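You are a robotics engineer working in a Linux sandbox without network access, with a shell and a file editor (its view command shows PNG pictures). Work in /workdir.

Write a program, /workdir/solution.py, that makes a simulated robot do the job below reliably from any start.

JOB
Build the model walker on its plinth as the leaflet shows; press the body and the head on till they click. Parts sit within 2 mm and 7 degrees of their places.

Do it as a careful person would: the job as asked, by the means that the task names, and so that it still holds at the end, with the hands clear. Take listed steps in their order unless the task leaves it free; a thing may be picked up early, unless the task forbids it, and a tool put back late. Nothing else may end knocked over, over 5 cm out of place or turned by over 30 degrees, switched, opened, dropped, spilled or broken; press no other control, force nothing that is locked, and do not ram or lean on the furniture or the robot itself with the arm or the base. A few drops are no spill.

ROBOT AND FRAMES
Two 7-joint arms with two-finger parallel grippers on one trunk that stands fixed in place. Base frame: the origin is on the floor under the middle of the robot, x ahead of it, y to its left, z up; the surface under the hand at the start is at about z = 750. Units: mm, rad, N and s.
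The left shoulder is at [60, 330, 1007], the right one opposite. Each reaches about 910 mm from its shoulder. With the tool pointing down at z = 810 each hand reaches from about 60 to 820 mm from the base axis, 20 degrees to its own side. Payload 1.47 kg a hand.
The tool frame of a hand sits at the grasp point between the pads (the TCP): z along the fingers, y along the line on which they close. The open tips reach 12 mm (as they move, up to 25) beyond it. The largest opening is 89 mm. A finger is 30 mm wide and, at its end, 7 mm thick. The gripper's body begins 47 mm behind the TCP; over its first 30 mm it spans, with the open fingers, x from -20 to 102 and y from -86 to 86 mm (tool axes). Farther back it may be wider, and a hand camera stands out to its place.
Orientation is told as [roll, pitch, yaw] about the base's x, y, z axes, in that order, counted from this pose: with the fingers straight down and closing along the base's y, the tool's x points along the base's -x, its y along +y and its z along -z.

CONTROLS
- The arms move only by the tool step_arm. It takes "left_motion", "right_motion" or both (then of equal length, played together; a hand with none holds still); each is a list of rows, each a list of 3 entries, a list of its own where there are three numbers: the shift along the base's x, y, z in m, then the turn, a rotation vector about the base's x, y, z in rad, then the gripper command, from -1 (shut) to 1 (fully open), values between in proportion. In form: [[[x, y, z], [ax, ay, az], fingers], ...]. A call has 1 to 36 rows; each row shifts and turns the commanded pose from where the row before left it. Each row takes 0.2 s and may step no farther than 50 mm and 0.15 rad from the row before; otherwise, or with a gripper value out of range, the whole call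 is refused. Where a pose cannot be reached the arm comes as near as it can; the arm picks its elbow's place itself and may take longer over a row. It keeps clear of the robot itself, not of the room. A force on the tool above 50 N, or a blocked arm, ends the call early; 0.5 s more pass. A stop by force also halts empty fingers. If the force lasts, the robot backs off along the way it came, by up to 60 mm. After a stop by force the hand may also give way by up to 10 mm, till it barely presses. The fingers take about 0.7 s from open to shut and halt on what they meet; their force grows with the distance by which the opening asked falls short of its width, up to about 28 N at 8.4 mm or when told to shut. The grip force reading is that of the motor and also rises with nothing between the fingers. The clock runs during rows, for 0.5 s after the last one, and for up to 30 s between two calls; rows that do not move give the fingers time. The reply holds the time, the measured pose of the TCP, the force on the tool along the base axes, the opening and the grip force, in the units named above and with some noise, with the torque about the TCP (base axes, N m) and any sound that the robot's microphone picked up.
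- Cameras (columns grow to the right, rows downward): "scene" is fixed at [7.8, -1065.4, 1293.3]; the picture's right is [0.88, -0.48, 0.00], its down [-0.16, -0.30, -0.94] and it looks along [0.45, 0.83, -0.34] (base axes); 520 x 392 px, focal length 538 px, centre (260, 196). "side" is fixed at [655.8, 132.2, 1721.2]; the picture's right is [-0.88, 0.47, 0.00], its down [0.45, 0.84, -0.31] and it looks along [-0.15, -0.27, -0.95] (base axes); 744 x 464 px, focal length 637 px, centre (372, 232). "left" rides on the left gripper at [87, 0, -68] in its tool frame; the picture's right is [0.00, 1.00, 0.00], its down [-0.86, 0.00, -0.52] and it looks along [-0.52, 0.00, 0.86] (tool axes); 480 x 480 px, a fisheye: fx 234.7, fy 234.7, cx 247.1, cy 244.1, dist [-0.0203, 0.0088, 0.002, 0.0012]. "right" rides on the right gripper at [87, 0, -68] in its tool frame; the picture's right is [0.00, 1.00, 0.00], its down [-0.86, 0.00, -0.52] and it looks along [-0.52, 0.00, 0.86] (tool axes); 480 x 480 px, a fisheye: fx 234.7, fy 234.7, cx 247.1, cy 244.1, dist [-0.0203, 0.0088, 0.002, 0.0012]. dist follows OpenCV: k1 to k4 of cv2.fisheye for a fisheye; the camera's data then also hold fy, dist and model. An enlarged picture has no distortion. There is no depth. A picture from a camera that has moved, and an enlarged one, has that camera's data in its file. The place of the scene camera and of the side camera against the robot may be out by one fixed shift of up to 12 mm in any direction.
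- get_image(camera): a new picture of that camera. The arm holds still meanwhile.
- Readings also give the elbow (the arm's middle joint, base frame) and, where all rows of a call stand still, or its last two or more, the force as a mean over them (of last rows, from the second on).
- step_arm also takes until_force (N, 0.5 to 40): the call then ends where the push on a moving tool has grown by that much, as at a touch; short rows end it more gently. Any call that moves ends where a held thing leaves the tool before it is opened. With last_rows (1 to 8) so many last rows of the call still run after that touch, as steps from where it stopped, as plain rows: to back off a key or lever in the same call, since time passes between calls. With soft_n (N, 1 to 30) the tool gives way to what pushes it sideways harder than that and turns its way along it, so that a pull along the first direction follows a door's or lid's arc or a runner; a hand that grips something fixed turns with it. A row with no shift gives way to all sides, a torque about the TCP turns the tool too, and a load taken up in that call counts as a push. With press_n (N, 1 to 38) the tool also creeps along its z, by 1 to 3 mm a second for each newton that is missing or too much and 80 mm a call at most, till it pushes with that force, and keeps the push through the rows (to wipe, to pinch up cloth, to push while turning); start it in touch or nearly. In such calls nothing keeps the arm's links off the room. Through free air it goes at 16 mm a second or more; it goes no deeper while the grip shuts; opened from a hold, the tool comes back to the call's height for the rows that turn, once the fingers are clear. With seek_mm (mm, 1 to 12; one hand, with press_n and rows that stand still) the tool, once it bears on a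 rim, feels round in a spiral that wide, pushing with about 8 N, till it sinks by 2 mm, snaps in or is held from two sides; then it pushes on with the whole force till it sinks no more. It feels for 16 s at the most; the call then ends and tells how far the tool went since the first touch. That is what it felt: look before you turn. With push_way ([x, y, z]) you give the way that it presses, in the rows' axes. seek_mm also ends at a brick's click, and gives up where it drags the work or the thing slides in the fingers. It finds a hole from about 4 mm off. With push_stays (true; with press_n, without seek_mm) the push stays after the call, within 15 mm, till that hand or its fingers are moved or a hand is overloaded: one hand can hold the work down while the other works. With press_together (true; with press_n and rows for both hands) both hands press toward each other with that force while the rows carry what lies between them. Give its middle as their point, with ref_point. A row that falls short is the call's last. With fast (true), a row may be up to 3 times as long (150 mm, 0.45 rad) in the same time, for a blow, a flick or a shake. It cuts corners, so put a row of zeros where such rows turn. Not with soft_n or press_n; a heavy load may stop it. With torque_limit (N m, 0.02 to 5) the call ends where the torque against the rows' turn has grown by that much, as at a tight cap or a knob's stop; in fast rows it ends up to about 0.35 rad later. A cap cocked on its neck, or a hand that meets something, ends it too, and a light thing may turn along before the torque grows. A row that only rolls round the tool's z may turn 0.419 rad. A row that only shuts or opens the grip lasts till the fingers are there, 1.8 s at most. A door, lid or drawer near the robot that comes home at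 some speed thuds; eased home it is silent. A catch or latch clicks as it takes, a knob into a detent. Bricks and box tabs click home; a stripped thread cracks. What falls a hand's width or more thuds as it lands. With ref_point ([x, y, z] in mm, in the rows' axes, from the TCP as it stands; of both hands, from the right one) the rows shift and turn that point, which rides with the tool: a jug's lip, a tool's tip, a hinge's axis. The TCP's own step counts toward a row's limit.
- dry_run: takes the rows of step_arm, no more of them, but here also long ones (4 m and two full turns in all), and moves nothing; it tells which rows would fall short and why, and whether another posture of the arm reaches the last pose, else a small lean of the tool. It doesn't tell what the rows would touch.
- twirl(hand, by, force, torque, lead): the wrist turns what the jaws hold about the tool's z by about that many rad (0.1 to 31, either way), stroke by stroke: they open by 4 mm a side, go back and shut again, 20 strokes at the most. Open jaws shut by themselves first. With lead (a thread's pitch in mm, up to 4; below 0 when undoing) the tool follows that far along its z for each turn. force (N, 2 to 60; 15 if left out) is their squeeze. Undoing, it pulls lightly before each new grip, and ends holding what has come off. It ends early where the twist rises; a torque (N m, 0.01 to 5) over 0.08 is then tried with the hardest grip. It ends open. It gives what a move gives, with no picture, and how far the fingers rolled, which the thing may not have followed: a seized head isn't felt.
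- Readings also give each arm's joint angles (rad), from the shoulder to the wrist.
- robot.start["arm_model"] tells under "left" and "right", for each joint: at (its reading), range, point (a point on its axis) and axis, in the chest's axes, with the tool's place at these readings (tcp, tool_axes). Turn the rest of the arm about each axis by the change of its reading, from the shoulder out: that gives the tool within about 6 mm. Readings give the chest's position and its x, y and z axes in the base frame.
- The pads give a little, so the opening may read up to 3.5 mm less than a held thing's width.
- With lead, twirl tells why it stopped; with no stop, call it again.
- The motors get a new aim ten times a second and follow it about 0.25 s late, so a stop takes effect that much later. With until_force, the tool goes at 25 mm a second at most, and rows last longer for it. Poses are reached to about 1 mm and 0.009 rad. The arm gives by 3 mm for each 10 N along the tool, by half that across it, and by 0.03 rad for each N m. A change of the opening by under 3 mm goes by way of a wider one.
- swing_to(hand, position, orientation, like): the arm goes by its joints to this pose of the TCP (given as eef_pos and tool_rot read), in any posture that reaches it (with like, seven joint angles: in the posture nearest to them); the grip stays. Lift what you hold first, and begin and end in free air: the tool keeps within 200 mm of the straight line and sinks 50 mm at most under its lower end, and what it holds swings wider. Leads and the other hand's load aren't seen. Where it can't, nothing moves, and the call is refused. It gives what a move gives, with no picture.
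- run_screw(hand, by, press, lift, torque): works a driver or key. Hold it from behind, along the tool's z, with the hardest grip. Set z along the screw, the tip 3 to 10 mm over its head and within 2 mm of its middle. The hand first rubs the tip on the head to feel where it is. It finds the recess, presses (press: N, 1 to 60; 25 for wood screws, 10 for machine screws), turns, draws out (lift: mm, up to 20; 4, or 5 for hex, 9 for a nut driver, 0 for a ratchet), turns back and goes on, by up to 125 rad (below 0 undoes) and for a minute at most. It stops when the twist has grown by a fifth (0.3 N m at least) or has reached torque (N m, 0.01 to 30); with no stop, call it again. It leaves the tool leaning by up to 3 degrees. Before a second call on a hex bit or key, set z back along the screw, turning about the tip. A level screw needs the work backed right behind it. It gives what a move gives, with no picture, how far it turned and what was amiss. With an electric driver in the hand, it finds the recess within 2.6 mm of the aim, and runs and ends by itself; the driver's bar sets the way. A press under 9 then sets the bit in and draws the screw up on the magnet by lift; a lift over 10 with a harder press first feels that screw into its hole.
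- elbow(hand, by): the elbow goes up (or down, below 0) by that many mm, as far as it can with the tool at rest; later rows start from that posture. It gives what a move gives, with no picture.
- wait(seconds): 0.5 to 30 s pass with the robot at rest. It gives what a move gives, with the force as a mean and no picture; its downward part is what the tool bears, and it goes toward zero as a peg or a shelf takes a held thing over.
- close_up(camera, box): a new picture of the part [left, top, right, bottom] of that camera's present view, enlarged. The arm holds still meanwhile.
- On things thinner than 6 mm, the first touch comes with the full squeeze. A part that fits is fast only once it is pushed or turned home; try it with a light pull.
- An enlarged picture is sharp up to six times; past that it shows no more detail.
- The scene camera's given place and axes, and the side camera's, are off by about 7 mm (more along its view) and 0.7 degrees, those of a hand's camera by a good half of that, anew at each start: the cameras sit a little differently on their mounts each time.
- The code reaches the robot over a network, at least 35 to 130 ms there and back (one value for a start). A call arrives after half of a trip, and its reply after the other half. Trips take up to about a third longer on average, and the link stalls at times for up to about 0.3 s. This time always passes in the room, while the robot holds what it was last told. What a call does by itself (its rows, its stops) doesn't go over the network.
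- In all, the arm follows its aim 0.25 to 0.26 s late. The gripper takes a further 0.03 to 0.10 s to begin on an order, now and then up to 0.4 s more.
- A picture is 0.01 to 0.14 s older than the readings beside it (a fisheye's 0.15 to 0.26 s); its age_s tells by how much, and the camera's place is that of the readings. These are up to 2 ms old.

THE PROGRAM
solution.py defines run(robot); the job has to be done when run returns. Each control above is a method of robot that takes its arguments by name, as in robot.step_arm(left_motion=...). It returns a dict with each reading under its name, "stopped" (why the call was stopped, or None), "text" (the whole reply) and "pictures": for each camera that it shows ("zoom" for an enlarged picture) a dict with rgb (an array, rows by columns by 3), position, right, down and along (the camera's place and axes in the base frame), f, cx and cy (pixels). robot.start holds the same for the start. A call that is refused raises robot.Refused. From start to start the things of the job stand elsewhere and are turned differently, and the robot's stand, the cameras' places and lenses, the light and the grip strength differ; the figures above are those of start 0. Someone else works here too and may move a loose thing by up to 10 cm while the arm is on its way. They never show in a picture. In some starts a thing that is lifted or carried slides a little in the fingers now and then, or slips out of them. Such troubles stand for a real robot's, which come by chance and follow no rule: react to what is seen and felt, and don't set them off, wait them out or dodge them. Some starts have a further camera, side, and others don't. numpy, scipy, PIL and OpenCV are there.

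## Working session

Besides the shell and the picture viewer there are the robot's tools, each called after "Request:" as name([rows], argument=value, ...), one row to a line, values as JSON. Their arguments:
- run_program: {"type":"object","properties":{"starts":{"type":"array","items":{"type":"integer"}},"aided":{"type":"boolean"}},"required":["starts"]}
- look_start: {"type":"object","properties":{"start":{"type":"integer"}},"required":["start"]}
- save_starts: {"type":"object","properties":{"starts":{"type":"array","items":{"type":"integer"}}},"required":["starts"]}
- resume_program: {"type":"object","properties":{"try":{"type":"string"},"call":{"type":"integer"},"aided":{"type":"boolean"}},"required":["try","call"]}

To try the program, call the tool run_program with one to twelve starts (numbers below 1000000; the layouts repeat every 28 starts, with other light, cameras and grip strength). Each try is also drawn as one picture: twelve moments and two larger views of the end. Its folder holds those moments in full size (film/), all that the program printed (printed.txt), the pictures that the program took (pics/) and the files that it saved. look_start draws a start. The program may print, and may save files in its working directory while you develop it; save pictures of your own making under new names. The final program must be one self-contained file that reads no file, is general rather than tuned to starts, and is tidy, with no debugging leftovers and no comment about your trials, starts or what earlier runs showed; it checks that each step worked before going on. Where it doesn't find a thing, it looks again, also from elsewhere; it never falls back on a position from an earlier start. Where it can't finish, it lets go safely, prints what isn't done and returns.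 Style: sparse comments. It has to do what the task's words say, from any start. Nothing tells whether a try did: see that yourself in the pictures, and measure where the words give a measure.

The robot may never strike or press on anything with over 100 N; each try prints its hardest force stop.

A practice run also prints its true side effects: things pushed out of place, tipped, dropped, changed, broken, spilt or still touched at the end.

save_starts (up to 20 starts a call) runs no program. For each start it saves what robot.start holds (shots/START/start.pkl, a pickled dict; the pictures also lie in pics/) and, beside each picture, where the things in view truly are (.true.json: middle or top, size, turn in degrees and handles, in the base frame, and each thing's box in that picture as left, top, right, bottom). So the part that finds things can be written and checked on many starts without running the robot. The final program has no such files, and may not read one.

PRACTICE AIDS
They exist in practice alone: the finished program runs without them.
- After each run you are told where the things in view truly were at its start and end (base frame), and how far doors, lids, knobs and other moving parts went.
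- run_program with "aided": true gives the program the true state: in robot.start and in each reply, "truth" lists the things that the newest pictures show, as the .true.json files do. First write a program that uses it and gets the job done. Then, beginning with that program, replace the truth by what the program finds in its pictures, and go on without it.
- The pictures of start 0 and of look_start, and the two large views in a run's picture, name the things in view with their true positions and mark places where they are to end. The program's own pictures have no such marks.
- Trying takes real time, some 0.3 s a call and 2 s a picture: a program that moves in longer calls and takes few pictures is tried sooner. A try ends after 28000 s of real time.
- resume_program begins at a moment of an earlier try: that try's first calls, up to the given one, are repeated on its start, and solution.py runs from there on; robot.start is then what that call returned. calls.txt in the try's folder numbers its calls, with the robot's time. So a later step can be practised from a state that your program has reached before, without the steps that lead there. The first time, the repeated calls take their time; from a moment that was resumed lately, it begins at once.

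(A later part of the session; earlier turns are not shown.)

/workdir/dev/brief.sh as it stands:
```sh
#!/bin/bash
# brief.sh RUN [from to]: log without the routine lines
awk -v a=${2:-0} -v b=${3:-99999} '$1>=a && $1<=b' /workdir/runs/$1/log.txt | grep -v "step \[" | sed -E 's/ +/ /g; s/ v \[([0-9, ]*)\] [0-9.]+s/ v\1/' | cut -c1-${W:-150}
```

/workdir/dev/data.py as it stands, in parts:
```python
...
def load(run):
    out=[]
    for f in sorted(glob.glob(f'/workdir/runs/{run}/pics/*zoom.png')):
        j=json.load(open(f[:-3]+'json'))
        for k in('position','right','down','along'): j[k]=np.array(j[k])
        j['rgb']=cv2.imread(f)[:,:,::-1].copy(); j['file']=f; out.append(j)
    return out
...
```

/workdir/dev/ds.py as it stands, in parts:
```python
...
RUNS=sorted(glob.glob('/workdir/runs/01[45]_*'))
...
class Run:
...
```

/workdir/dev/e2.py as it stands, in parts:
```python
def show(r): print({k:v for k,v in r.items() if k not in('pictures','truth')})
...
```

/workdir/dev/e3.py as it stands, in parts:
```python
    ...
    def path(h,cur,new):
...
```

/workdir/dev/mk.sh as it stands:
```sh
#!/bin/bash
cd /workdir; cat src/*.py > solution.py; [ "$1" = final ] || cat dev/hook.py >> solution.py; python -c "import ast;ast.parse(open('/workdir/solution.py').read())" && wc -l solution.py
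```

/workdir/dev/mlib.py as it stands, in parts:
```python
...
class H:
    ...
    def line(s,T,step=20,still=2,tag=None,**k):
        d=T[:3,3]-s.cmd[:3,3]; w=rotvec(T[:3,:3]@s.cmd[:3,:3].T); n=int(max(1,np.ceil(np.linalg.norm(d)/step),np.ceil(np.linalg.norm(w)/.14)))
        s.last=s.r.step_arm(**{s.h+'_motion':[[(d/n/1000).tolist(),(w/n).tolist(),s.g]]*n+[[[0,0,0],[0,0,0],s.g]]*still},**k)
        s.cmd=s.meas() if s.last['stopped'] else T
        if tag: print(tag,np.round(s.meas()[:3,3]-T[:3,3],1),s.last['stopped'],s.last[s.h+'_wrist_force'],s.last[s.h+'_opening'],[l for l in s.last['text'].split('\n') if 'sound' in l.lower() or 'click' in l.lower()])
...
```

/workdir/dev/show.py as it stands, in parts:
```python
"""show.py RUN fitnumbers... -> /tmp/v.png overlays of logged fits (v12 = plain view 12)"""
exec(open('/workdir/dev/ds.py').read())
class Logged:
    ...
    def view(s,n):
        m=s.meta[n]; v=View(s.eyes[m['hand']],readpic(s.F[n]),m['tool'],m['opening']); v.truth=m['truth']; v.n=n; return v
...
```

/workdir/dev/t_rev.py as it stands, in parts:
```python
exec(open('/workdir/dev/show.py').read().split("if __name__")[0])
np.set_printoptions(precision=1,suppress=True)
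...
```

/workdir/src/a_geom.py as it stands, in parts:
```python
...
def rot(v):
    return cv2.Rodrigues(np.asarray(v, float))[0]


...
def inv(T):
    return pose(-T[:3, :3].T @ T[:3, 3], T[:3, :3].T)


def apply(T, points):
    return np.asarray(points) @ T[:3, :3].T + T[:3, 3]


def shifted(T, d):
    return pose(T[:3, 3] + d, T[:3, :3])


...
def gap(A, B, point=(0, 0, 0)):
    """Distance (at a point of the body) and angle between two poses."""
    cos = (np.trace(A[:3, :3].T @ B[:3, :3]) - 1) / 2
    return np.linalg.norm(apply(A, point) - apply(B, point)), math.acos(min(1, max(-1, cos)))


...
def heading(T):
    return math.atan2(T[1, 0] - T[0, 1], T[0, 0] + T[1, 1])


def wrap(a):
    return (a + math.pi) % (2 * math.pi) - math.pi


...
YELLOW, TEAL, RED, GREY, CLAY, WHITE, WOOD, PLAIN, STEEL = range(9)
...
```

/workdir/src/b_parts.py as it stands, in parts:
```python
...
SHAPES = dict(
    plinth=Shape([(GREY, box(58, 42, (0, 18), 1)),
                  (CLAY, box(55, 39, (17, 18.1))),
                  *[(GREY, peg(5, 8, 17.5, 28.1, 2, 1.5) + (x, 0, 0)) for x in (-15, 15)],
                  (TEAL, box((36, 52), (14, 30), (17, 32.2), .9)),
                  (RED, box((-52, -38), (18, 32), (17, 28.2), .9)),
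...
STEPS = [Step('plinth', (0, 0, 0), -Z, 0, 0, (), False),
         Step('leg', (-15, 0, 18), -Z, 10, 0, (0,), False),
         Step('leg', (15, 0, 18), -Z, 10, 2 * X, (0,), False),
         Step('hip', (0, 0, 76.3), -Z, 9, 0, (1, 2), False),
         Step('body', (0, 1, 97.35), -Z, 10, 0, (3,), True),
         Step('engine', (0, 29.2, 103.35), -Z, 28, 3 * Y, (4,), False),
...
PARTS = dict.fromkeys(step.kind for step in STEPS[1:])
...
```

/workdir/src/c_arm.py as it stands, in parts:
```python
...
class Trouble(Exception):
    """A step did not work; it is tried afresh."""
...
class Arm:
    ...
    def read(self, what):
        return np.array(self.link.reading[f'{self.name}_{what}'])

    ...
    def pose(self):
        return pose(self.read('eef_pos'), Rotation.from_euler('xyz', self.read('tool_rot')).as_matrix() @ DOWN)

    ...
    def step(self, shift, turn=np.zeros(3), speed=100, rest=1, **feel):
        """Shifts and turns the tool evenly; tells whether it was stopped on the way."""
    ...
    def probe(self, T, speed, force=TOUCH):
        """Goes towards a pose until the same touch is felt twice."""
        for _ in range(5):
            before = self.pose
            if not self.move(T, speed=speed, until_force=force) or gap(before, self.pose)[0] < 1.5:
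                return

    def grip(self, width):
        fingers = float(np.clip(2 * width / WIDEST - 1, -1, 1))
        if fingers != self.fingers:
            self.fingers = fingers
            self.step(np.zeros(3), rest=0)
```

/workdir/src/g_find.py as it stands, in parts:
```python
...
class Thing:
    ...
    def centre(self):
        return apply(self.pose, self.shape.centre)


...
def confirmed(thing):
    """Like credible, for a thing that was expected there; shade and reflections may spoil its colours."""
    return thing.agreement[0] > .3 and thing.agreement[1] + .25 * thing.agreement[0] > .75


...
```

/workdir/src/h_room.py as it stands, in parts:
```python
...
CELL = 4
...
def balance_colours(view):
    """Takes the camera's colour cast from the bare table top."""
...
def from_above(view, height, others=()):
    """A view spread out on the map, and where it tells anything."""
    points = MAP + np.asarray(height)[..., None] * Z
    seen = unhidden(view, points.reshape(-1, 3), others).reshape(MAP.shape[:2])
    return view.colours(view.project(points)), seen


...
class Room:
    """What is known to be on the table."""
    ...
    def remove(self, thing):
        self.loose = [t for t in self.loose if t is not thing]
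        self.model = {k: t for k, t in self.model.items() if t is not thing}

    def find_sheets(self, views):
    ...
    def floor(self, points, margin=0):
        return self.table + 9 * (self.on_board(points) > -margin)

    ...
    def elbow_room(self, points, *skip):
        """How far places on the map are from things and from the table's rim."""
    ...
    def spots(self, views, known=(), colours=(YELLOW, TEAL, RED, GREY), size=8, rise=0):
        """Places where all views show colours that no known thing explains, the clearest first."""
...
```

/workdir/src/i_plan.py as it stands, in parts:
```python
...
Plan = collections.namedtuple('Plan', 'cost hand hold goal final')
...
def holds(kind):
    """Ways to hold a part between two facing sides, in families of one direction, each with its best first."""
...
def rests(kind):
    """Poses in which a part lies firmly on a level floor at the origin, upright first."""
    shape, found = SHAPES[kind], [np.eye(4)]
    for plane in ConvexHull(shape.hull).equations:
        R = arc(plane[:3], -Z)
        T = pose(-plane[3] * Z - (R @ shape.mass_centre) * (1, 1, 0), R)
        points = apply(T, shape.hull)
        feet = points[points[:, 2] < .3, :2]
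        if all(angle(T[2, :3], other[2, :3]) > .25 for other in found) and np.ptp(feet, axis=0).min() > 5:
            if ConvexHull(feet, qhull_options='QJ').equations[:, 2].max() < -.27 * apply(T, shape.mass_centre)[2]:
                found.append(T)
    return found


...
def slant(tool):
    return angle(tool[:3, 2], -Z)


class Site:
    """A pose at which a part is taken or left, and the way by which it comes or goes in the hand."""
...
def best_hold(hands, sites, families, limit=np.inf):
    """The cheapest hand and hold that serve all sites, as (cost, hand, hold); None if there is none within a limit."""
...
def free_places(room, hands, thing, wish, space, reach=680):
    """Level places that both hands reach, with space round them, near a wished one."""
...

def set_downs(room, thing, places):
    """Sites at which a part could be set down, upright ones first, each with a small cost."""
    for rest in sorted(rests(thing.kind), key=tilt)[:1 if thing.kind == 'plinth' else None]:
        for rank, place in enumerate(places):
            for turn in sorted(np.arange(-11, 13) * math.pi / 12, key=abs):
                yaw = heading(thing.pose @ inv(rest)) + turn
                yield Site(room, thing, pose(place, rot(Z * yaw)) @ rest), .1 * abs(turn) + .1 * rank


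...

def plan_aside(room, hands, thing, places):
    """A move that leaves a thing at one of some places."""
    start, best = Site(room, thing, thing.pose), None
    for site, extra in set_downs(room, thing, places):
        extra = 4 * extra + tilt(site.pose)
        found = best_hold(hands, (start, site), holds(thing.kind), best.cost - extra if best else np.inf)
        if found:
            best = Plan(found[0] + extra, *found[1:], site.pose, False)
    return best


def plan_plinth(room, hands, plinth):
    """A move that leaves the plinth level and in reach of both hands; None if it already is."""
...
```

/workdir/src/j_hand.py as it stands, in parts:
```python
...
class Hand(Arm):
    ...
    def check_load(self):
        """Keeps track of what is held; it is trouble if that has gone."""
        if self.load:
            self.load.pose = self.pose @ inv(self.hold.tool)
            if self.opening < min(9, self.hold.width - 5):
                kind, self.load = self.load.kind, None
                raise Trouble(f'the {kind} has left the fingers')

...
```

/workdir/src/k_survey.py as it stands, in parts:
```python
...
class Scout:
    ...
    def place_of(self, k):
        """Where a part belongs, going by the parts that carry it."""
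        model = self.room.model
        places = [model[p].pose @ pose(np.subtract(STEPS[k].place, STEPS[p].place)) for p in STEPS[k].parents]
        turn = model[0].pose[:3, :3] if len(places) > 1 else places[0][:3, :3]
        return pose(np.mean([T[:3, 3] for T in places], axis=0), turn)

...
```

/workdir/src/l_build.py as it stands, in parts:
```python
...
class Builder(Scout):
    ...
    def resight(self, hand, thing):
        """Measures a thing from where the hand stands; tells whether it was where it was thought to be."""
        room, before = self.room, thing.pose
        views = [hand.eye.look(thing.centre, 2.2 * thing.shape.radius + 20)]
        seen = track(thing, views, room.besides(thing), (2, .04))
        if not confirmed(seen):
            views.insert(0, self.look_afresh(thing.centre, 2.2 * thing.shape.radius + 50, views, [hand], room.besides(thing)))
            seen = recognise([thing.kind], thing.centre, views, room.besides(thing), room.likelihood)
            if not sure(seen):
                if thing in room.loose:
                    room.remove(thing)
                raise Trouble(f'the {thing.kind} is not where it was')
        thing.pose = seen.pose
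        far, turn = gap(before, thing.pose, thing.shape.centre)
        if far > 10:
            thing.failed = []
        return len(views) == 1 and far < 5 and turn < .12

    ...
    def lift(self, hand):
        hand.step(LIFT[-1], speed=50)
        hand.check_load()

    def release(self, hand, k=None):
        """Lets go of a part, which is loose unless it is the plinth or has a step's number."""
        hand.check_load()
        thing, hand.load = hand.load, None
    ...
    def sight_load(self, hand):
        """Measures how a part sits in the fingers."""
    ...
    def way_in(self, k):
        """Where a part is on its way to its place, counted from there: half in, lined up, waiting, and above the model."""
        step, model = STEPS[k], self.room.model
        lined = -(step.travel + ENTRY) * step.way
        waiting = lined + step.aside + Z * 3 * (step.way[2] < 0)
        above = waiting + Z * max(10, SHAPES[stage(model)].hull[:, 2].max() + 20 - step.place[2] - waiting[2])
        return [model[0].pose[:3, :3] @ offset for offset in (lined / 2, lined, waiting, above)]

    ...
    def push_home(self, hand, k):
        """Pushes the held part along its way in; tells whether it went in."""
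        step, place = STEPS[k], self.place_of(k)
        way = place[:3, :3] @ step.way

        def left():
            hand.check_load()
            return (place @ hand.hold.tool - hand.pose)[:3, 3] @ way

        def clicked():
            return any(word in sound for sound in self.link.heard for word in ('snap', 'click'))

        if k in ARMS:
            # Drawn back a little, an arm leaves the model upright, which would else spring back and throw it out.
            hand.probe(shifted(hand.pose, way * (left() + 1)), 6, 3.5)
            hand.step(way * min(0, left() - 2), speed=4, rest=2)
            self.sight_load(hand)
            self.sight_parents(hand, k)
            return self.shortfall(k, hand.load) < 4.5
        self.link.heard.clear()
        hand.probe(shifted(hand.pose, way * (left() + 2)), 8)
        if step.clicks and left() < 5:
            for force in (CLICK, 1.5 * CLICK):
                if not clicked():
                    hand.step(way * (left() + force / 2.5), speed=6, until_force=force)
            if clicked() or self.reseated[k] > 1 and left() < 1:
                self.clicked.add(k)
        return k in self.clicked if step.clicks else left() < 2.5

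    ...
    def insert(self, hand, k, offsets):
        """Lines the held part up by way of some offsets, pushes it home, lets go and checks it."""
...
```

```bash
cd /workdir; python - <<'E'
def sub(f,a,b):
    s=open(f).read(); assert s.count(a)==1,(f,a,s.count(a)); open(f,'w').write(s.replace(a,b))
f='src/i_plan.py'; s=open(f).read(); a=s.index('def set_downs'); b=s.index('def plan_aside')
s=s[:a]+'''def set_downs(room, thing, places, poses=None, count=24):
    """Sites at which a part could be set down, upright ones first, each with a small cost."""
    for rest in poses or rests(thing.kind):
        for rank, place in enumerate(places):
            for turn in sorted(wrap(np.arange(count) * 2 * math.pi / count), key=abs):
                yaw = heading(thing.pose @ inv(rest)) + turn
                yield Site(room, thing, pose(place, rot(Z * yaw)) @ rest), .1 * abs(turn) + .1 * rank


def plan_via(hands, start, stops, leads_on, limit=np.inf):
    """The cheapest move, within a limit, to one of some stops from which the part can go on."""
    best = None
    able = {hand: [family for family in holds(start.thing.kind) if best_hold([hand], (start,), [family])] for hand in hands}
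    for site, extra in stops:
        for hand in hands:
            found = best_hold([hand], (start, site), able[hand], limit - extra - .2)
            if found and leads_on(site):
                best = Plan(found[0] + extra, *found[1:], site.pose, False)
                limit = best.cost
    return best


def plan_move(room, hands, thing, target):
    """The next move that brings a part towards its target: straight there, else upright, else to where it can be stood up."""
    start, (upright, *lying) = Site(room, thing, thing.pose), rests(thing.kind)

    def finish(site, limit=1.8):
        found = best_hold(hands, (site, target), holds(thing.kind), limit)
        return found and Plan(*found, target.pose, True)

    def stand_up(site, limit=np.inf):
        plan = plan_via(hands, site, set_downs(room, thing, places, [upright]), finish, limit - 1.2)
        return plan and plan._replace(cost=plan.cost + 1.2)

    direct = finish(start, np.inf)
    if direct and direct.cost < 1.8:
        return direct
    places = free_places(room, hands, thing, (thing.centre + target.pose[:3, 3]) / 2, 90)
    plan = stand_up(start, direct.cost if direct else np.inf) or direct
    if not plan:
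        plan = plan_via(hands, start, set_downs(room, thing, places[:2], lying, 8), functools.cache(stand_up))
        return plan and plan._replace(cost=plan.cost + 5)
    return plan


'''+s[b:]
open(f,'w').write(s)
sub(f,'''    shape, found = SHAPES[kind], [np.eye(4)]
    for plane in ConvexHull(shape.hull).equations:''','''    shape, found = SHAPES[kind], [np.eye(4)]
    for plane in ConvexHull(shape.hull).equations if kind in PARTS else ():''')
sub(f,'''                found.append(T)
    return found''','''                found.append(T)
    return sorted(found, key=tilt)''')
f='src/l_build.py'
sub(f,'''        hand.check_load()
        if thing.pose[2, 3] > goal[2, 3] + 6:
''','''        hand.check_load()
        if thing.centre[2] > apply(goal, thing.shape.centre)[2] + 4:
            self.sight_load(hand)
        if thing.centre[2] > apply(goal, thing.shape.centre)[2] + 6:
''')
sub(f,'''            hand.probe(shifted(hand.pose, way * (left() + 1)), 6, 3.5)
            hand.step(way * min(0, left() - 2), speed=4, rest=2)''','''            hand.probe(shifted(hand.pose, way * (left() + 2)), 6, 3.5)
            hand.step(way * min(0, left() - 1.5), speed=4, rest=2)''')
sub(f,'''                    hand.step(way * (left() + force / 2.5), speed=6, until_force=force)
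''','''                    hand.press(way, left() + force / 2.5, force)
''')
sub(f,'''        if not confirmed(seen):
            raise Trouble(f'the {thing.kind} is not seen on the model')''','''        if not confirmed(seen) and (seen.agreement[0] < .65 or seen.agreement[1] < .35):
            raise Trouble(f'the {thing.kind} is not seen on the model')''')
sub('src/c_arm.py','''    def grip(self, width):''','''    def press(self, way, depth, force):
        """Pushes on by some depth, or up to a force, and takes the push off again."""
        before = self.pose
        if not self.step(way * depth, speed=6, until_force=force):
            self.step(way * ((self.pose - before)[:3, 3] @ way - depth), speed=10)

    def grip(self, width):''')
E
cat > dev/t_plan.py <<'E'
exec(open('/workdir/dev/ds.py').read())
CAL=pickle.load(open('/workdir/dev/cal.pkl','rb'))
def world(d):
    r=Run(d); V=r.views[:2]
    for h,e in r.eyes.items(): e.error,e.zoom,e.doubt=CAL[d][h]
    for v in V: balance_colours(v)
    B=Builder(r.link.robot); room=B.room; room.find_sheets(V); f=f'/workdir/dev/cache/w{r.start}.pkl'
    T=[Thing(k,T) for k,T in pickle.load(open(f,'rb'))]
    room.model={0:[t for t in T if t.kind=='plinth'][0]}; room.loose=[t for t in T if t.kind!='plinth']
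    return r,B
def desc(plan,thing): return '%s%d>%d'%(plan.hand.name[0].upper(),np.degrees(slant(thing.pose@plan.hold.tool)),np.degrees(slant(plan.goal@plan.hold.tool)))
def moves(B,k):
    room=B.room; w=[STEPS[k].kind[:2]+':']
    for _ in range(5):
        o=[(plan_move(room,B.hands,t,Site(room,t,B.place_of(k),B.way_in(k),steepest=.6,weight=1.6)),t) for t in room.loose if t.kind==STEPS[k].kind]
        t=o[0][1]; o=[x for x in o if x[0]]
        if not o: w.append('NONE(%d,%d,%s)'%(*t.centre[:2],np.round(t.pose[2,:3],1))); break
        p,t=min(o,key=lambda x:x[0].cost); w.append(desc(p,t)+'(%.1f)'%p.cost); t.pose=p.goal
        if p.final: break
    return t,''.join(w)
if __name__=='__main__':
  drop=sys.argv[1]=='drop'; sel=[int(a) for a in sys.argv[2:]]; rng=np.random.default_rng(int(os.environ.get('SEED',0)))
  for d in RUNS:
    if sel and int(d.split('start')[1]) not in sel: continue
    r,B=world(d); room=B.room; t0=time.time(); line=[]
    pl=room.model[0]; p=plan_plinth(room,B.hands,pl)
    if p: line.append('plinth %s %d mm'%(desc(p,pl),gap(pl.pose,p.goal)[0])); pl.pose=p.goal; line.append('AGAIN' if plan_plinth(room,B.hands,pl) else '')
    for k in range(1,9):
        if drop:
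            t=[t for t in room.loose if t.kind==STEPS[k].kind][0]; others=[o for o in room.loose if o.kind==t.kind and o is not t]
            while 1:
                c=(pl.centre+rng.uniform(0,1)*(t.centre-pl.centre))+rng.normal(0,50,3); c[2]=room.floor(c)
                if room.elbow_room(c[None],t)[0]>t.shape.radius*.8: break
            R=rests(t.kind); t.pose=pose(c,rot(Z*rng.uniform(-3.14,3.14)))@R[rng.integers(1,len(R))]
            for o in others: o.kind='x'
        t1=time.time(); t,w=moves(B,k); line.append(w+('[%ds]'%(time.time()-t1) if time.time()-t1>12 else ''))
        if drop:
            for o in others: o.kind='leg'
        t.pose=B.place_of(k); room.remove(t); room.model[k]=t
    print(r.start,'%ds'%(time.time()-t0),' '.join(line),flush=True)
E
head -20 dev/ds.py; ls dev/cache; (timeout 500 python dev/t_plan.py drop 28 30 32 34 36 > /tmp/a.txt 2>&1 &  timeout 500 python dev/t_plan.py drop 29 31 33 35 37 > /tmp/b.txt 2>&1; wait); cat /tmp/a.txt /tmp/b.txt
```

```text
import sys,json,glob,pickle,time,os
sys.path.insert(0,'/workdir/dev')
os.environ.setdefault('OMP_NUM_THREADS','1'); os.environ.setdefault('OPENBLAS_NUM_THREADS','1')
for _f in sorted(glob.glob('/workdir/src/*.py')): exec(compile(open(_f).read(),_f,'exec'))
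from mont import mont
NAME={'display plinth':'plinth','walker leg':'leg','walker hip block':'hip','walker body':'body','engine pack':'engine','claw arm':'claw','drill arm':'drill','walker head':'head'}
RUNS=sorted(glob.glob('/workdir/runs/01[45]_*'))
def readpic(f):
    j=json.load(open(f[:-3]+'json'))
    for k in('position','right','down','along','dist'):
        if k in j: j[k]=np.array(j[k])
    j['rgb']=cv2.imread(f)[:,:,::-1].copy(); return j
class Run:
    def __init__(s,d):
        s.d=d; s.start=int(d.split('start')[1]); J=json.load(open(d+'/meta.json')); s.meta=J['meta']
        s.truth=[]
        for t in J['truth']:
            if not any(u['name']==t['name'] and np.linalg.norm(np.subtract(u['centre'],t['centre']))<6 for u in s.truth): s.truth.append(t)
        s.parts=[t for t in s.truth if t['name'] in NAME]
        class R: start=pickle.load(open(f'/workdir/shots/{s.start%28}/start.pkl','rb')); Refused=ValueError
w28.pkl
w32.pkl
w33.pkl
w34.pkl
w35.pkl
w36.pkl
w37.pkl
w38.pkl
w39.pkl
w40.pkl
w41.pkl
w42.pkl
w43.pkl
w44.pkl
w45.pkl
28 79s plinth L0>0 65 mm  le:L55>44(3.6)L0>0(0.6) le:R3>3(5.4)L63>45(3.8)L0>0(0.7) hi:L61>29(6.9)L30>59(3.2)R0>0(0.5)[38s] bo:R59>29(2.5) en:R60>30(2.0) cl:R43>44(2.9)R0>0(0.8) dr:R59>29(3.2)L0>0(0.8) he:R59>30(3.7)R0>0(0.5)
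32 64s le:L2>2(5.8)R32>60(3.8)R0>6(0.6)[12s] le:R2>2(6.4)L47>44(3.7)R0>6(0.7) hi:L0>0(5.6)R29>60(3.8)R0>6(0.6)[19s] bo:R59>31(1.7) en:R29>60(2.7)R14>17(1.5) cl:R42>29(2.7)R0>6(0.8) dr:R42>24(1.7) he:R15>15(6.0)L59>30(3.9)R0>6(0.5)[16s]
34 27s le:L11>11(5.5)L48>60(4.5)L0>0(0.6) le:L2>2(5.7)L47>45(3.2)L0>0(0.7) hi:R30>59(3.4)L0>0(0.5) bo:R45>44(2.7)L0>0(0.3) en:L60>29(2.7)L0>0(0.7) cl:L57>15(1.8) dr:R57>14(1.8) he:R29>60(4.4)L0>0(0.5)
36 61s plinth L6>0 50 mm  le:L4>4(5.6)L55>44(3.7)L0>0(0.6)[16s] le:L62>29(3.3)R0>0(0.7) hi:L11>29(5.6)R59>30(2.0)[22s] bo:R59>30(1.6) en:L44>45(2.6)R0>0(0.7) cl:L2>2(5.9)L57>15(1.8) dr:R43>45(3.4)R0>0(0.8) he:R29>59(3.8)L0>0(0.5)
33 81s plinth R0>0 107 mm  le:L40>59(3.6)L0>0(0.6) le:L11>11(5.6)R63>45(3.8)L0>0(0.7)[15s] hi:L0>0(5.4)R59>30(2.2)[12s] bo:R30>59(2.7)R0>0(0.3) en:L29>60(2.7)L0>0(0.7) cl:R17>17(5.6)L12>60(2.6)L0>0(0.8) dr:R59>29(3.2)L0>0(0.8) he:L0>0(5.4)L29>59(3.6)L0>0(0.5)[21s]
35 47s plinth R0>0 253 mm  le:R47>45(3.4)L0>0(0.6) le:R32>59(4.1)L0>0(0.7) hi:R0>0(5.7)L59>30(2.1)[12s] bo:L0>0(5.3)L59>30(1.6) en:L0>0(5.3)L60>29(2.7)R0>0(0.7) cl:R42>29(1.8) dr:R27>44(2.4)L0>0(0.8) he:L0>0(5.5)L59>30(2.3)
37 118s plinth R30>29 189 mm  le:L2>2(5.7)R62>29(2.7) le:L11>11(5.5)R63>45(3.8)L0>0(0.7)[12s] hi:L14>14(5.5)L29>60(3.2)L0>0(0.5)[37s] bo:L0>0(5.5)R30>59(2.7)L0>0(0.3) en:L30>59(3.0)L0>0(0.7) cl:R28>59(3.1)L0>0(0.8) dr:L43>44(3.2)R0>0(0.8) he:L60>30(7.3)R29>59(3.8)L0>0(0.5)[40s]
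```

```bash
cd /workdir
dev/mk.sh; python -c "
import sys; sys.path.insert(0,'.'); import solution"
```

```text
2166 solution.py
```

Request:
run_program(starts=[60,62,63,64,66,67], aided=true)

```text
start 60: the program ran to its end; ended at 5730 s after 1801 calls; force stops 0; side effects: none; picture: runs/023_start60/film.png
truly, at the start (base frame, mm): display plinth middle [538.0, -260.0, 773.0], turned -12.0 degrees; walker leg middle [729.0, -194.0, 792.0], turned 62.0 degrees; walker leg middle [667.0, -359.0, 783.0], turned -95.0 degrees; walker hip block middle [547.0, -40.0, 770.0], turned -105.0 degrees; engine pack middle [841.0, -6.0, 778.0], turned 41.0 degrees; claw arm middle [754.0, 131.0, 784.0], turned -79.0 degrees; drill arm middle [540.0, 28.0, 761.0], turned -1.0 degrees; walker body middle [591.0, 114.0, 785.0], turned 52.0 degrees; walker head middle [672.0, -267.0, 769.0], turned -105.0 degrees; cream project board middle [694.0, -73.0, 754.0], turned -91.0 degrees
truly, at the end (base frame, mm): display plinth middle [538.0, -260.0, 773.0], turned -12.0 degrees; walker leg middle [729.0, -194.0, 792.0], turned 62.0 degrees; walker leg middle [519.0, -262.0, 806.0], turned -11.0 degrees; walker hip block middle [547.0, -40.0, 770.0], turned -105.0 degrees; engine pack middle [841.0, -6.0, 778.0], turned 41.0 degrees; claw arm middle [754.0, 131.0, 784.0], turned -79.0 degrees; drill arm middle [540.0, 28.0, 761.0], turned -1.0 degrees; walker body middle [591.0, 114.0, 785.0], turned 52.0 degrees; walker head middle [672.0, -267.0, 769.0], turned -105.0 degrees; cream project board middle [694.0, -73.0, 754.0], turned -91.0 degrees
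Taking stock, as the leg is not to be seen.
Taking stock, as the leg is not to be seen.
Taking stock, as the leg is not to be seen.
Taking stock, as the leg is not to be seen.
Taking stock, as the leg is not to be seen.
Taking stock, as the leg is not to be seen.
Taking stock, as the leg is not to be seen.
Taking stock, as the leg is not to be seen.
Taking stock, as the leg is not to be seen.
dev stop

start 62: the program ran to its end; ended at 1116 s after 683 calls; force stops 0; side effects: none; picture: runs/023_start62/film.png
truly, at the start (base frame, mm): display plinth middle [501.0, -91.0, 775.0], turned -92.0 degrees; walker leg middle [595.0, 56.0, 792.0], turned 6.0 degrees; walker leg middle [420.0, -328.0, 783.0], turned 52.0 degrees; walker hip block middle [672.0, -158.0, 774.0], turned 120.0 degrees; engine pack middle [630.0, 4.0, 782.0], turned -1.0 degrees; claw arm middle [690.0, 65.0, 784.0], turned -46.0 degrees; drill arm middle [580.0, -259.0, 784.0], turned -119.0 degrees; walker body middle [673.0, -83.0, 785.0], turned 106.0 degrees; walker head middle [583.0, -354.0, 769.0], turned -90.0 degrees; cream project board middle [588.0, -119.0, 754.0], turned -92.0 degrees
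truly, at the end (base frame, mm): display plinth middle [501.0, -90.0, 775.0], turned -92.0 degrees; walker leg middle [497.0, -75.0, 810.0], turned -92.0 degrees; walker leg middle [496.0, -105.0, 810.0], turned -92.0 degrees; walker hip block middle [499.0, -91.0, 850.0], turned -92.0 degrees; engine pack middle [531.0, -91.0, 885.0], turned -92.0 degrees; claw arm middle [490.0, -61.0, 871.0], turned -92.0 degrees; drill arm middle [487.0, -121.0, 871.0], turned -91.0 degrees; walker body middle [502.0, -91.0, 882.0], turned -92.0 degrees; walker head middle [502.0, -91.0, 911.0], turned -92.0 degrees
Taking stock, as the body is not where it was.
Taking stock, as the drill is not seen in the fingers.
Taking stock, as the drill is not seen in the fingers.
Taking stock, as the drill is not seen in the fingers.
Taking stock, as the head is not seen on the model.
The walker is built.

start 63: the program ran to its end; ended at 740 s after 485 calls; force stops 0; side effects: none; picture: runs/023_start63/film.png
truly, at the start (base frame, mm): display plinth middle [663.0, -45.0, 775.0], turned 154.0 degrees; walker leg middle [667.0, 80.0, 792.0], turned -90.0 degrees; walker leg middle [549.0, -300.0, 792.0], turned 89.0 degrees; walker hip block middle [650.0, -366.0, 774.0], turned 90.0 degrees; engine pack middle [701.0, -204.0, 782.0], turned -15.0 degrees; claw arm middle [511.0, -29.0, 784.0], turned 44.0 degrees; drill arm middle [430.0, -390.0, 775.0], turned 57.0 degrees; walker body middle [499.0, -203.0, 785.0], turned -7.0 degrees; walker head middle [645.0, -244.0, 769.0], turned -4.0 degrees; cream project board middle [620.0, -151.0, 754.0], turned -92.0 degrees
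truly, at the end (base frame, mm): display plinth middle [421.0, 51.0, 766.0], turned 155.0 degrees; walker leg middle [409.0, 63.0, 801.0], turned 155.0 degrees; walker leg middle [436.0, 50.0, 801.0], turned 155.0 degrees; walker hip block middle [422.0, 53.0, 841.0], turned 155.0 degrees; engine pack middle [409.0, 25.0, 876.0], turned 155.0 degrees; claw arm middle [454.0, 50.0, 862.0], turned 155.0 degrees; drill arm middle [400.0, 76.0, 862.0], turned 155.0 degrees; walker body middle [421.0, 51.0, 873.0], turned 155.0 degrees; walker head middle [421.0, 51.0, 902.0], turned 156.0 degrees
Taking stock, as the plinth has left the fingers.
Taking stock, as the leg has left the fingers.
Taking stock, as the swing was stopped: stopped (left hand): the held thing left the tool; the commanded pose is now the measured one.
Taking stock, as the body has left the fingers.
Taking stock, as the body has left the fingers.
Taking stock, as the claw is not seen on the model.
The walker is built.

start 64: the program ran to its end; ended at 786 s after 481 calls; force stops 0; side effects: none; picture: runs/023_start64/film.png
truly, at the start (base frame, mm): display plinth middle [441.0, 10.0, 771.0], turned 84.0 degrees; walker leg middle [519.0, 197.0, 792.0], turned -16.0 degrees; walker leg middle [562.0, -10.0, 792.0], turned 168.0 degrees; walker hip block middle [496.0, -157.0, 774.0], turned 1.0 degrees; engine pack middle [569.0, 263.0, 773.0], turned -58.0 degrees; claw arm middle [386.0, 146.0, 775.0], turned 169.0 degrees; drill arm middle [641.0, -288.0, 775.0], turned 166.0 degrees; walker body middle [618.0, 156.0, 785.0], turned 89.0 degrees; walker head middle [464.0, 215.0, 765.0], turned -89.0 degrees; cream project board middle [607.0, -19.0, 754.0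], turned -90.0 degrees
truly, at the end (base frame, mm): display plinth middle [391.0, 7.0, 766.0], turned 84.0 degrees; walker leg middle [397.0, 21.0, 801.0], turned 84.0 degrees; walker leg middle [394.0, -9.0, 801.0], turned 84.0 degrees; walker hip block middle [392.0, 6.0, 841.0], turned 84.0 degrees; engine pack middle [361.0, 10.0, 876.0], turned 84.0 degrees; claw arm middle [400.0, -25.0, 862.0], turned 84.0 degrees; drill arm middle [407.0, 33.0, 862.0], turned 84.0 degrees; walker body middle [390.0, 6.0, 873.0], turned 84.0 degrees; walker head middle [390.0, 6.0, 902.0], turned 83.0 degrees
Taking stock, as the engine has left the fingers.
Taking stock, as the engine has left the fingers.
Taking stock, as the engine has left the fingers.
The walker is built.

start 66: the program ran to its end; ended at 641 s after 407 calls; force stops 0; side effects: none; picture: runs/023_start66/film.png
truly, at the start (base frame, mm): display plinth middle [597.0, 142.0, 775.0], turned 64.0 degrees; walker leg middle [531.0, -245.0, 792.0], turned -54.0 degrees; walker leg middle [635.0, -223.0, 792.0], turned 77.0 degrees; walker hip block middle [647.0, -117.0, 774.0], turned 46.0 degrees; engine pack middle [486.0, 66.0, 773.0], turned 18.0 degrees; claw arm middle [744.0, -162.0, 784.0], turned 57.0 degrees; drill arm middle [544.0, -125.0, 784.0], turned 38.0 degrees; walker body middle [674.0, -336.0, 785.0], turned 28.0 degrees; walker head middle [614.0, -14.0, 769.0], turned -61.0 degrees; cream project board middle [655.0, -100.0, 754.0], turned -90.0 degrees
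truly, at the end (base frame, mm): display plinth middle [428.0, 165.0, 766.0], turned 65.0 degrees; walker leg middle [439.0, 176.0, 801.0], turned 65.0 degrees; walker leg middle [426.0, 149.0, 801.0], turned 65.0 degrees; walker hip block middle [430.0, 164.0, 841.0], turned 64.0 degrees; engine pack middle [401.0, 177.0, 876.0], turned 64.0 degrees; claw arm middle [426.0, 132.0, 862.0], turned 64.0 degrees; drill arm middle [452.0, 185.0, 862.0], turned 64.0 degrees; walker body middle [427.0, 165.0, 873.0], turned 64.0 degrees; walker head middle [427.0, 165.0, 902.0], turned 64.0 degrees
Taking stock, as the drill has left the fingers.
Taking stock, as the swing was stopped: stopped (left hand): the held thing left the tool; the commanded pose is now the measured one.
Taking stock, as the drill has left the fingers.
The walker is built.

start 67: the program ran to its end; ended at 675 s after 408 calls; force stops 0; side effects: none; picture: runs/023_start67/film.png
truly, at the start (base frame, mm): display plinth middle [480.0, 86.0, 775.0], turned -17.0 degrees; walker leg middle [620.0, 205.0, 792.0], turned -80.0 degrees; walker leg middle [563.0, -306.0, 783.0], turned -62.0 degrees; walker hip block middle [459.0, -188.0, 770.0], turned 82.0 degrees; engine pack middle [483.0, -69.0, 782.0], turned 35.0 degrees; claw arm middle [706.0, 215.0, 784.0], turned 134.0 degrees; drill arm middle [762.0, -149.0, 788.0], turned -68.0 degrees; walker body middle [552.0, -34.0, 785.0], turned 132.0 degrees; walker head middle [453.0, 281.0, 760.0], turned -13.0 degrees; cream project board middle [605.0, 0.0, 754.0], turned -90.0 degrees
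truly, at the end (base frame, mm): display plinth middle [525.0, 92.0, 775.0], turned -16.0 degrees; walker leg middle [538.0, 83.0, 810.0], turned -16.0 degrees; walker leg middle [509.0, 92.0, 810.0], turned -16.0 degrees; walker hip block middle [524.0, 91.0, 850.0], turned -16.0 degrees; engine pack middle [533.0, 121.0, 885.0], turned -16.0 degrees; claw arm middle [492.0, 89.0, 871.0], turned -16.0 degrees; drill arm middle [549.0, 71.0, 871.0], turned -16.0 degrees; walker body middle [525.0, 93.0, 882.0], turned -16.0 degrees; walker head middle [525.0, 93.0, 911.0], turned -16.0 degrees
Taking stock, as the claw is not where it was.
Taking stock, as the drill is not seen in the fingers.
The walker is built.
```

```bash
cd /workdir; dev/brief.sh 023_start60 0 700 | cut -c1-135 | head -90
```

```text
 0 c0 learn_cameras 
 11 c5 #0 recog plinth [229 -163 784] ag 95/14 DOUBT riv [96] err [-308.6 96.9 11.1] yaw 147.2 tilt 140.8/6 v2
 11 c7 #1 recog plinth [234 396 785] ag 89/26 DOUBT riv [135] err [-304.4 655.6 12.4] yaw -89.2 tilt 147.1/6 v3
 11 c7 #2 recog none v4
 11 c9 #3 recog plinth [218 -402 802] ag 71/19 DOUBT riv [227] err [-320.5 -142.1 28.8] yaw -62.9 tilt 144.3/6 v6
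 11 c9 #4 recog plinth [248 -414 755] ag 13/21 DOUBT riv [] err [-289.8 -154.0 -18.1] yaw 143.9 tilt 47.2/6 v5
 21 c15 #5 recog plinth [210 -143 754] ag 80/1 DOUBT riv [58] err [-327.9 116.7 -19.3] yaw 170.6 tilt 142.6/6 v10
 21 c15 #6 recog plinth [234 -138 811] ag 80/0 DOUBT riv [78] err [-303.6 122.4 37.9] yaw 123.1 tilt 139.6/6 v9
 21 c17 #7 recog none v12
 21 c17 #8 recog plinth [204 -30 792] ag 62/3 DOUBT riv [97] err [-333.6 229.9 18.8] yaw -179.9 tilt 110.0/6 v11
 33 c22 #9 recog plinth [535 -263 780] ag 70/80 riv [2186] err [-2.7 -2.9 7.4] yaw 0.4 tilt 5.4/6 v15
 65 c33 POSTURE right [0.65 0.01 0.00 2.14 -0.43 1.34 -1.24] [-0.38 -0.00 0.38 0.00 -0.00 0.00 0.00]
 83 c40 => [('[-0.1 0.7 -1.7]', 0.9989, 0.71), ('[-1.8 -3.0 5.2]', 1.0026, 0.72)]
 83 c40 survey 
 90 c46 review 
 90 c46 #10 track plinth [538 -260 773] ag 82/78 moved 0.5/0.1 err [0.1 -0.3 -0.1] yaw 0.5 tilt 5.8/6 v27, 26
 90 c46 #11 track leg [533 -261 803] ag -87/4 DOUBT moved 14.3/4.5 err [-134.4 98.4 19.8] yaw 86.6 tilt 8.0/0 v27, 26
 90 c46 #12 track leg [559 -278 805] ag -86/5 DOUBT moved 15.5/5.9 err [-108.4 80.6 21.5] yaw 84.9 tilt 9.8/0 v27, 26
 90 c46 => True 
 90 c48 #13 recog leg [668 -359 783] ag 71/56 riv [] err [0.8 -0.1 -0.2] yaw 0.5 tilt 0.1/0 v29, 28
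 90 c49 #14 recog hip [259 -165 780] ag 85/14 DOUBT riv [11] err [-287.6 -125.4 10.2] yaw 60.2 tilt 114.5/25 v30
 90 c51 #15 recog hip [259 208 767] ag 90/0 DOUBT riv [54] err [-288.2 248.4 -3.3] yaw 16.1 tilt 102.9/25 v31, 32
 90 c52 #16 recog hip [281 -231 770] ag 84/16 DOUBT riv [232] err [-265.5 -191.4 0.3] yaw 1.8 tilt 106.5/25 v33
 90 c54 #17 recog hip [285 298 775] ag 59/31 DOUBT riv [119] err [-262.1 337.8 5.4] yaw 16.7 tilt 65.4/25 v34, 35
 90 c55 #18 recog body [664 -660 786] ag 32/13 DOUBT riv [83] err [73.3 -774.0 0.8] yaw -82.9 tilt 115.0/0 v36
 90 c56 #19 recog body [734 -635 781] ag 35/12 DOUBT riv [4] err [143.1 -748.9 -4.2] yaw 60.0 tilt 87.9/0 v37
 90 c57 #20 recog hip [269 -537 744] ag 10/30 DOUBT riv [4] err [-277.8 -497.1 -26.1] yaw -42.7 tilt 74.4/25 v38
 90 c58 #21 recog hip [258 -586 726] ag 41/21 DOUBT riv [] err [-289.0 -546.2 -44.1] yaw -120.3 tilt 124.4/25 v39
 90 c59 #22 recog drill [247 -626 745] ag 35/0 DOUBT riv [] err [-292.6 -654.4 -15.6] yaw 87.8 tilt 41.7/74 v40
 90 c59 #23 recog hip [285 -233 776] ag 84/16 DOUBT riv [105] err [-261.7 -193.1 6.1] yaw 0.2 tilt 106.0/25 v33
 132 c63 #24 recog hip [255 -175 751] ag 54/5 DOUBT riv [] err [-291.9 -134.6 -19.0] yaw -162.3 tilt 172.0/25 v41, 33
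 139 c65 #25 recog hip [227 -164 706] ag 91/4 DOUBT riv [52] err [-320.4 -123.8 -63.8] yaw 47.0 tilt 114.8/25 v42, 41, 33
 154 c71 #26 recog hip [217 -157 683] ag 49/2 DOUBT riv [42] err [-329.9 -117.1 -86.8] yaw -76.9 tilt 118.0/25 v43, 42, 41, 33
 154 c71 #27 recog hip [257 -171 794] ag 86/14 DOUBT riv [31] err [-290.4 -131.5 24.2] yaw -29.8 tilt 104.7/25 v30
 163 c73 #28 recog hip [239 -198 828] ag 80/5 DOUBT riv [210] err [-308.4 -158.0 58.3] yaw 24.7 tilt 106.6/25 v44, 30
 171 c75 #29 recog leg [231 -224 831] ag 57/12 DOUBT riv [] err [-435.6 135.3 48.4] yaw -94.0 tilt 120.3/0 v45, 44, 30
 180 c77 #30 recog leg [216 -237 856] ag 1/4 DOUBT riv [] err [-451.2 122.1 72.5] yaw -61.8 tilt 167.7/0 v46, 45, 44, 30
 180 c77 #31 recog hip [247 216 773] ag 89/0 DOUBT riv [13] err [-299.5 255.6 2.9] yaw 99.2 tilt 104.5/25 v31, 32
 192 c79 #32 recog hip [243 239 812] ag 20/2 DOUBT riv [] err [-304.3 278.5 41.8] yaw -170.2 tilt 134.6/25 v47, 31, 32
 192 c79 #33 recog hip [285 298 775] ag 60/29 DOUBT riv [210] err [-262.3 337.6 5.0] yaw 16.4 tilt 65.1/25 v34, 35
 208 c83 #34 recog hip [271 276 756] ag -11/11 DOUBT riv [] err [-276.5 315.7 -14.1] yaw 25.3 tilt 93.7/25 v48, 34, 35
 208 c83 #35 recog hip [250 -578 713] ag 46/30 DOUBT riv [23] err [-297.2 -537.6 -56.9] yaw -83.9 tilt 94.1/25 v39
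 219 c86 #36 recog hip [261 -537 731] ag 39/14 DOUBT riv [54] err [-285.9 -496.6 -38.9] yaw -152.6 tilt 159.5/25 v49, 39
 227 c88 #37 recog hip [243 -531 719] ag 20/3 DOUBT riv [] err [-304.4 -491.1 -51.3] yaw 151.7 tilt 175.6/25 v50, 49, 39
 227 c88 #38 recog body [744 -643 791] ag 31/15 DOUBT riv [40] err [152.6 -756.7 6.5] yaw -39.6 tilt 156.4/0 v37
 239 c90 #39 recog body [742 -668 769] ag 3/6 DOUBT riv [] err [150.5 -781.6 -16.0] yaw 143.9 tilt 93.1/0 v51, 37
 239 c90 #40 recog body [657 -663 800] ag 42/10 DOUBT riv [105] err [65.8 -776.6 14.8] yaw 135.2 tilt 22.3/0 v36
 248 c92 #41 recog body [674 -667 768] ag -1/4 DOUBT riv [] err [82.8 -781.5 -16.8] yaw 52.9 tilt 96.9/0 v52, 36
 248 c92 #42 recog drill [246 -628 750] ag 38/0 DOUBT riv [0] err [-294.0 -655.7 -11.5] yaw 49.8 tilt 66.3/74 v40
 256 c94 #43 recog leg [225 -610 719] ag 49/4 DOUBT riv [70] err [-441.9 -251.0 -63.6] yaw 113.9 tilt 151.9/0 v53, 40
 264 c96 #44 recog leg [191 -567 664] ag 28/4 DOUBT riv [] err [-475.5 -208.0 -119.3] yaw 149.8 tilt 90.8/0 v54, 53, 40
 275 c102 review 
 275 c102 #45 track plinth [538 -260 772] ag 79/78 moved 0.7/0.2 err [0.5 -0.3 -0.8] yaw 0.4 tilt 5.9/6 v58, 57
 275 c102 #46 track leg [515 -269 802] ag -27/5 DOUBT moved 9.5/6.7 err [-152.4 89.7 18.8] yaw 82.7 tilt 12.3/0 v58, 57
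 275 c102 #47 track leg [534 -269 798] ag -58/5 DOUBT moved 18.2/4.0 err [-133.0 90.1 15.1] yaw 82.9 tilt 9.8/0 v58, 57
 275 c102 => True 
 275 c104 #48 recog hip [255 -199 770] ag 85/2 DOUBT riv [27] err [-292.1 -158.8 -0.3] yaw -143.3 tilt 161.6/25 v60, 59
 275 c106 #49 recog hip [244 -129 718] ag 46/7 DOUBT riv [56] err [-303.2 -88.8 -52.1] yaw -147.1 tilt 54.1/25 v62, 61
 275 c108 #50 recog hip [259 -213 782] ag 80/6 DOUBT riv [40] err [-287.8 -173.0 12.2] yaw 83.7 tilt 149.2/25 v64, 63
 275 c110 #51 recog hip [273 -288 801] ag 83/6 DOUBT riv [148] err [-274.5 -247.5 30.6] yaw -38.0 tilt 170.5/25 v66, 65
 275 c111 #52 recog hip [267 -396 755] ag 81/1 DOUBT riv [5] err [-280.3 -355.9 -15.0] yaw 116.0 tilt 83.4/25 v67
 275 c112 #53 recog body [662 -630 786] ag 49/11 DOUBT riv [13] err [70.8 -743.9 1.4] yaw -166.7 tilt 79.0/0 v68
 275 c113 #54 recog hip [246 -473 730] ag 63/0 DOUBT riv [14] err [-301.2 -432.9 -40.5] yaw 82.8 tilt 11.2/25 v69
 275 c114 #55 recog none v70
 275 c115 #56 recog body [742 -637 784] ag 38/10 DOUBT riv [21] err [151.3 -751.2 -0.8] yaw -59.5 tilt 120.9/0 v71
 275 c116 #57 recog hip [247 -522 740] ag 75/0 DOUBT riv [65] err [-300.2 -482.5 -30.2] yaw -50.2 tilt 90.1/25 v72
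 275 c117 #58 recog hip [257 -557 742] ag 72/0 DOUBT riv [5] err [-290.1 -517.4 -27.6] yaw 103.7 tilt 15.7/25 v73
 275 c118 #59 recog hip [237 -589 728] ag 69/0 DOUBT riv [93] err [-310.0 -549.4 -42.5] yaw 135.9 tilt 87.9/25 v74
 275 c118 #60 recog hip [260 -266 770] ag 90/3 DOUBT riv [19] err [-286.6 -225.8 0.5] yaw -109.5 tilt 139.0/25 v66, 65
 320 c122 #61 recog hip [258 -273 770] ag 39/4 DOUBT riv [202] err [-288.6 -232.9 0.4] yaw -137.1 tilt 171.1/25 v75, 66, 65
 333 c126 #62 recog body [259 -277 728] ag -21/4 DOUBT riv [] err [-331.5 -391.1 -56.8] yaw 17.4 tilt 106.7/0 v76, 75, 66, 65
 333 c126 #63 recog hip [266 -196 803] ag 92/8 DOUBT riv [32] err [-280.7 -156.4 33.5] yaw 83.7 tilt 69.3/25 v60, 59
 345 c129 #64 recog hip [249 -220 780] ag 51/2 DOUBT riv [164] err [-298.4 -180.5 9.7] yaw -48.6 tilt 104.9/25 v77, 60, 59
 352 c132 #65 recog hip [232 -233 787] ag 69/7 DOUBT riv [138] err [-315.1 -193.1 17.1] yaw 15.5 tilt 88.9/25 v78, 77, 60, 59
 363 c136 #66 recog hip [233 -227 785] ag 48/7 DOUBT riv [57] err [-314.4 -187.3 15.3] yaw 15.0 tilt 87.5/25 v79, 78, 77, 60, 59
 363 c136 #67 recog hip [257 -219 786] ag 89/13 DOUBT riv [99] err [-289.5 -179.4 16.0] yaw 91.7 tilt 92.5/25 v64, 63
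 373 c138 #68 recog hip [262 -227 822] ag 40/1 DOUBT riv [69] err [-285.0 -187.0 51.8] yaw -58.8 tilt 115.9/25 v80, 64, 63
 383 c140 #69 recog leg [291 -217 846] ag -16/2 DOUBT riv [] err [-375.9 142.2 62.9] yaw 144.0 tilt 177.8/0 v81, 80, 64, 63
 383 c140 #70 recog hip [266 -380 748] ag 80/13 DOUBT riv [21] err [-281.3 -340.3 -21.6] yaw 105.1 tilt 80.2/25 v67
 392 c143 #71 recog hip [266 -370 747] ag 88/13 DOUBT riv [109] err [-281.4 -330.1 -22.6] yaw -74.5 tilt 100.0/25 v82, 67
 400 c145 #72 recog hip [236 -363 733] ag 42/3 DOUBT riv [8] err [-311.3 -322.7 -36.7] yaw 132.1 tilt 84.1/25 v83, 82, 67
 406 c147 #73 recog leg [223 -344 769] ag -6/3 DOUBT riv [] err [-444.4 15.3 -13.5] yaw 102.9 tilt 132.7/0 v84, 83, 82, 67
 406 c147 #74 recog hip [239 -509 713] ag 86/0 DOUBT riv [52] err [-308.2 -468.5 -57.0] yaw 97.4 tilt 72.0/25 v72
 416 c149 #75 recog hip [224 -543 698] ag 14/0 DOUBT riv [] err [-322.6 -502.5 -71.7] yaw 128.1 tilt 103.1/25 v85, 72
 416 c149 #76 recog hip [254 -546 717] ag 77/0 DOUBT riv [26] err [-293.2 -506.3 -53.3] yaw 136.4 tilt 92.3/25 v73
 423 c151 #77 recog hip [241 -482 743] ag 70/0 DOUBT riv [] err [-305.7 -442.5 -26.6] yaw 122.9 tilt 97.5/25 v86, 73
 430 c153 #78 recog drill [264 -474 715] ag -23/4 DOUBT riv [] err [-275.8 -501.8 -46.0] yaw 12.5 tilt 137.4/74 v87, 86, 73
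 430 c153 #79 recog hip [245 -580 705] ag 75/0 DOUBT riv [13] err [-301.9 -540.2 -64.8] yaw -51.3 tilt 136.3/25 v74
 439 c155 #80 recog body [238 -566 654] ag 60/10 DOUBT riv [] err [-352.7 -680.5 -130.6] yaw -149.9 tilt 137.4/0 v88, 74
 447 c157 #81 recog body [236 -574 628] ag 65/9 DOUBT riv [107] err [-354.7 -688.2 -157.4] yaw 119.5 tilt 123.6/0 v89, 88, 74
```

```bash
cd /workdir; cat > dev/t_spot.py <<'E'
"""t_spot.py RUN v0 v1: maps from above with spots"""
exec(open('/workdir/dev/show.py').read().split("if __name__")[0])
def first_glances(L,which=0):
    n=[i for i,m in enumerate(L.meta) if 'zoom' not in L.F[i]]; return n[2*which:2*which+2]
if __name__=='__main__':
  rows=[]
  for a in sys.argv[1:]:
    run,w=(a.split(':')+['0'])[:2]; L=Logged(run); V=[L.view(n) for n in first_glances(L,int(w))]
    for v in V: balance_colours(v)
    room=Room(); room.find_sheets(V); ims=[]
    S=room.spots(V); C=room.spots(V,colours=(CLAY,),size=24)
    for v in V:
        rgb,seen=from_above(v,room.table); ims.append(np.clip(rgb*np.where(seen,1,.4)[...,None],0,255).astype(np.uint8)[::-1,::-1,::-1])
    ims.append(cv2.cvtColor(np.clip(room.bare*4,0,255).astype(np.uint8),cv2.COLOR_GRAY2BGR)[::-1,::-1])
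    ims=[cv2.resize(np.ascontiguousarray(i),None,fx=1.55,fy=1.55) for i in ims]
    for im in ims:
        for P,c in((S[:14],(255,0,255)),(C[:3],(0,0,255))):
            for k,p in enumerate(P):
                u=(int((639-p[1])/CELL*1.55),int((959-p[0])/CELL*1.55)); cv2.circle(im,u,5,c,1); cv2.putText(im,str(k),(u[0]+5,u[1]),0,.35,c,1)
    rows.append(np.hstack(ims))
  cv2.imwrite('/tmp/v.png',np.vstack(rows))
E
python dev/t_spot.py 023_start60:0 023_start60:1 023_start60:2
```

```text
(no output)
```

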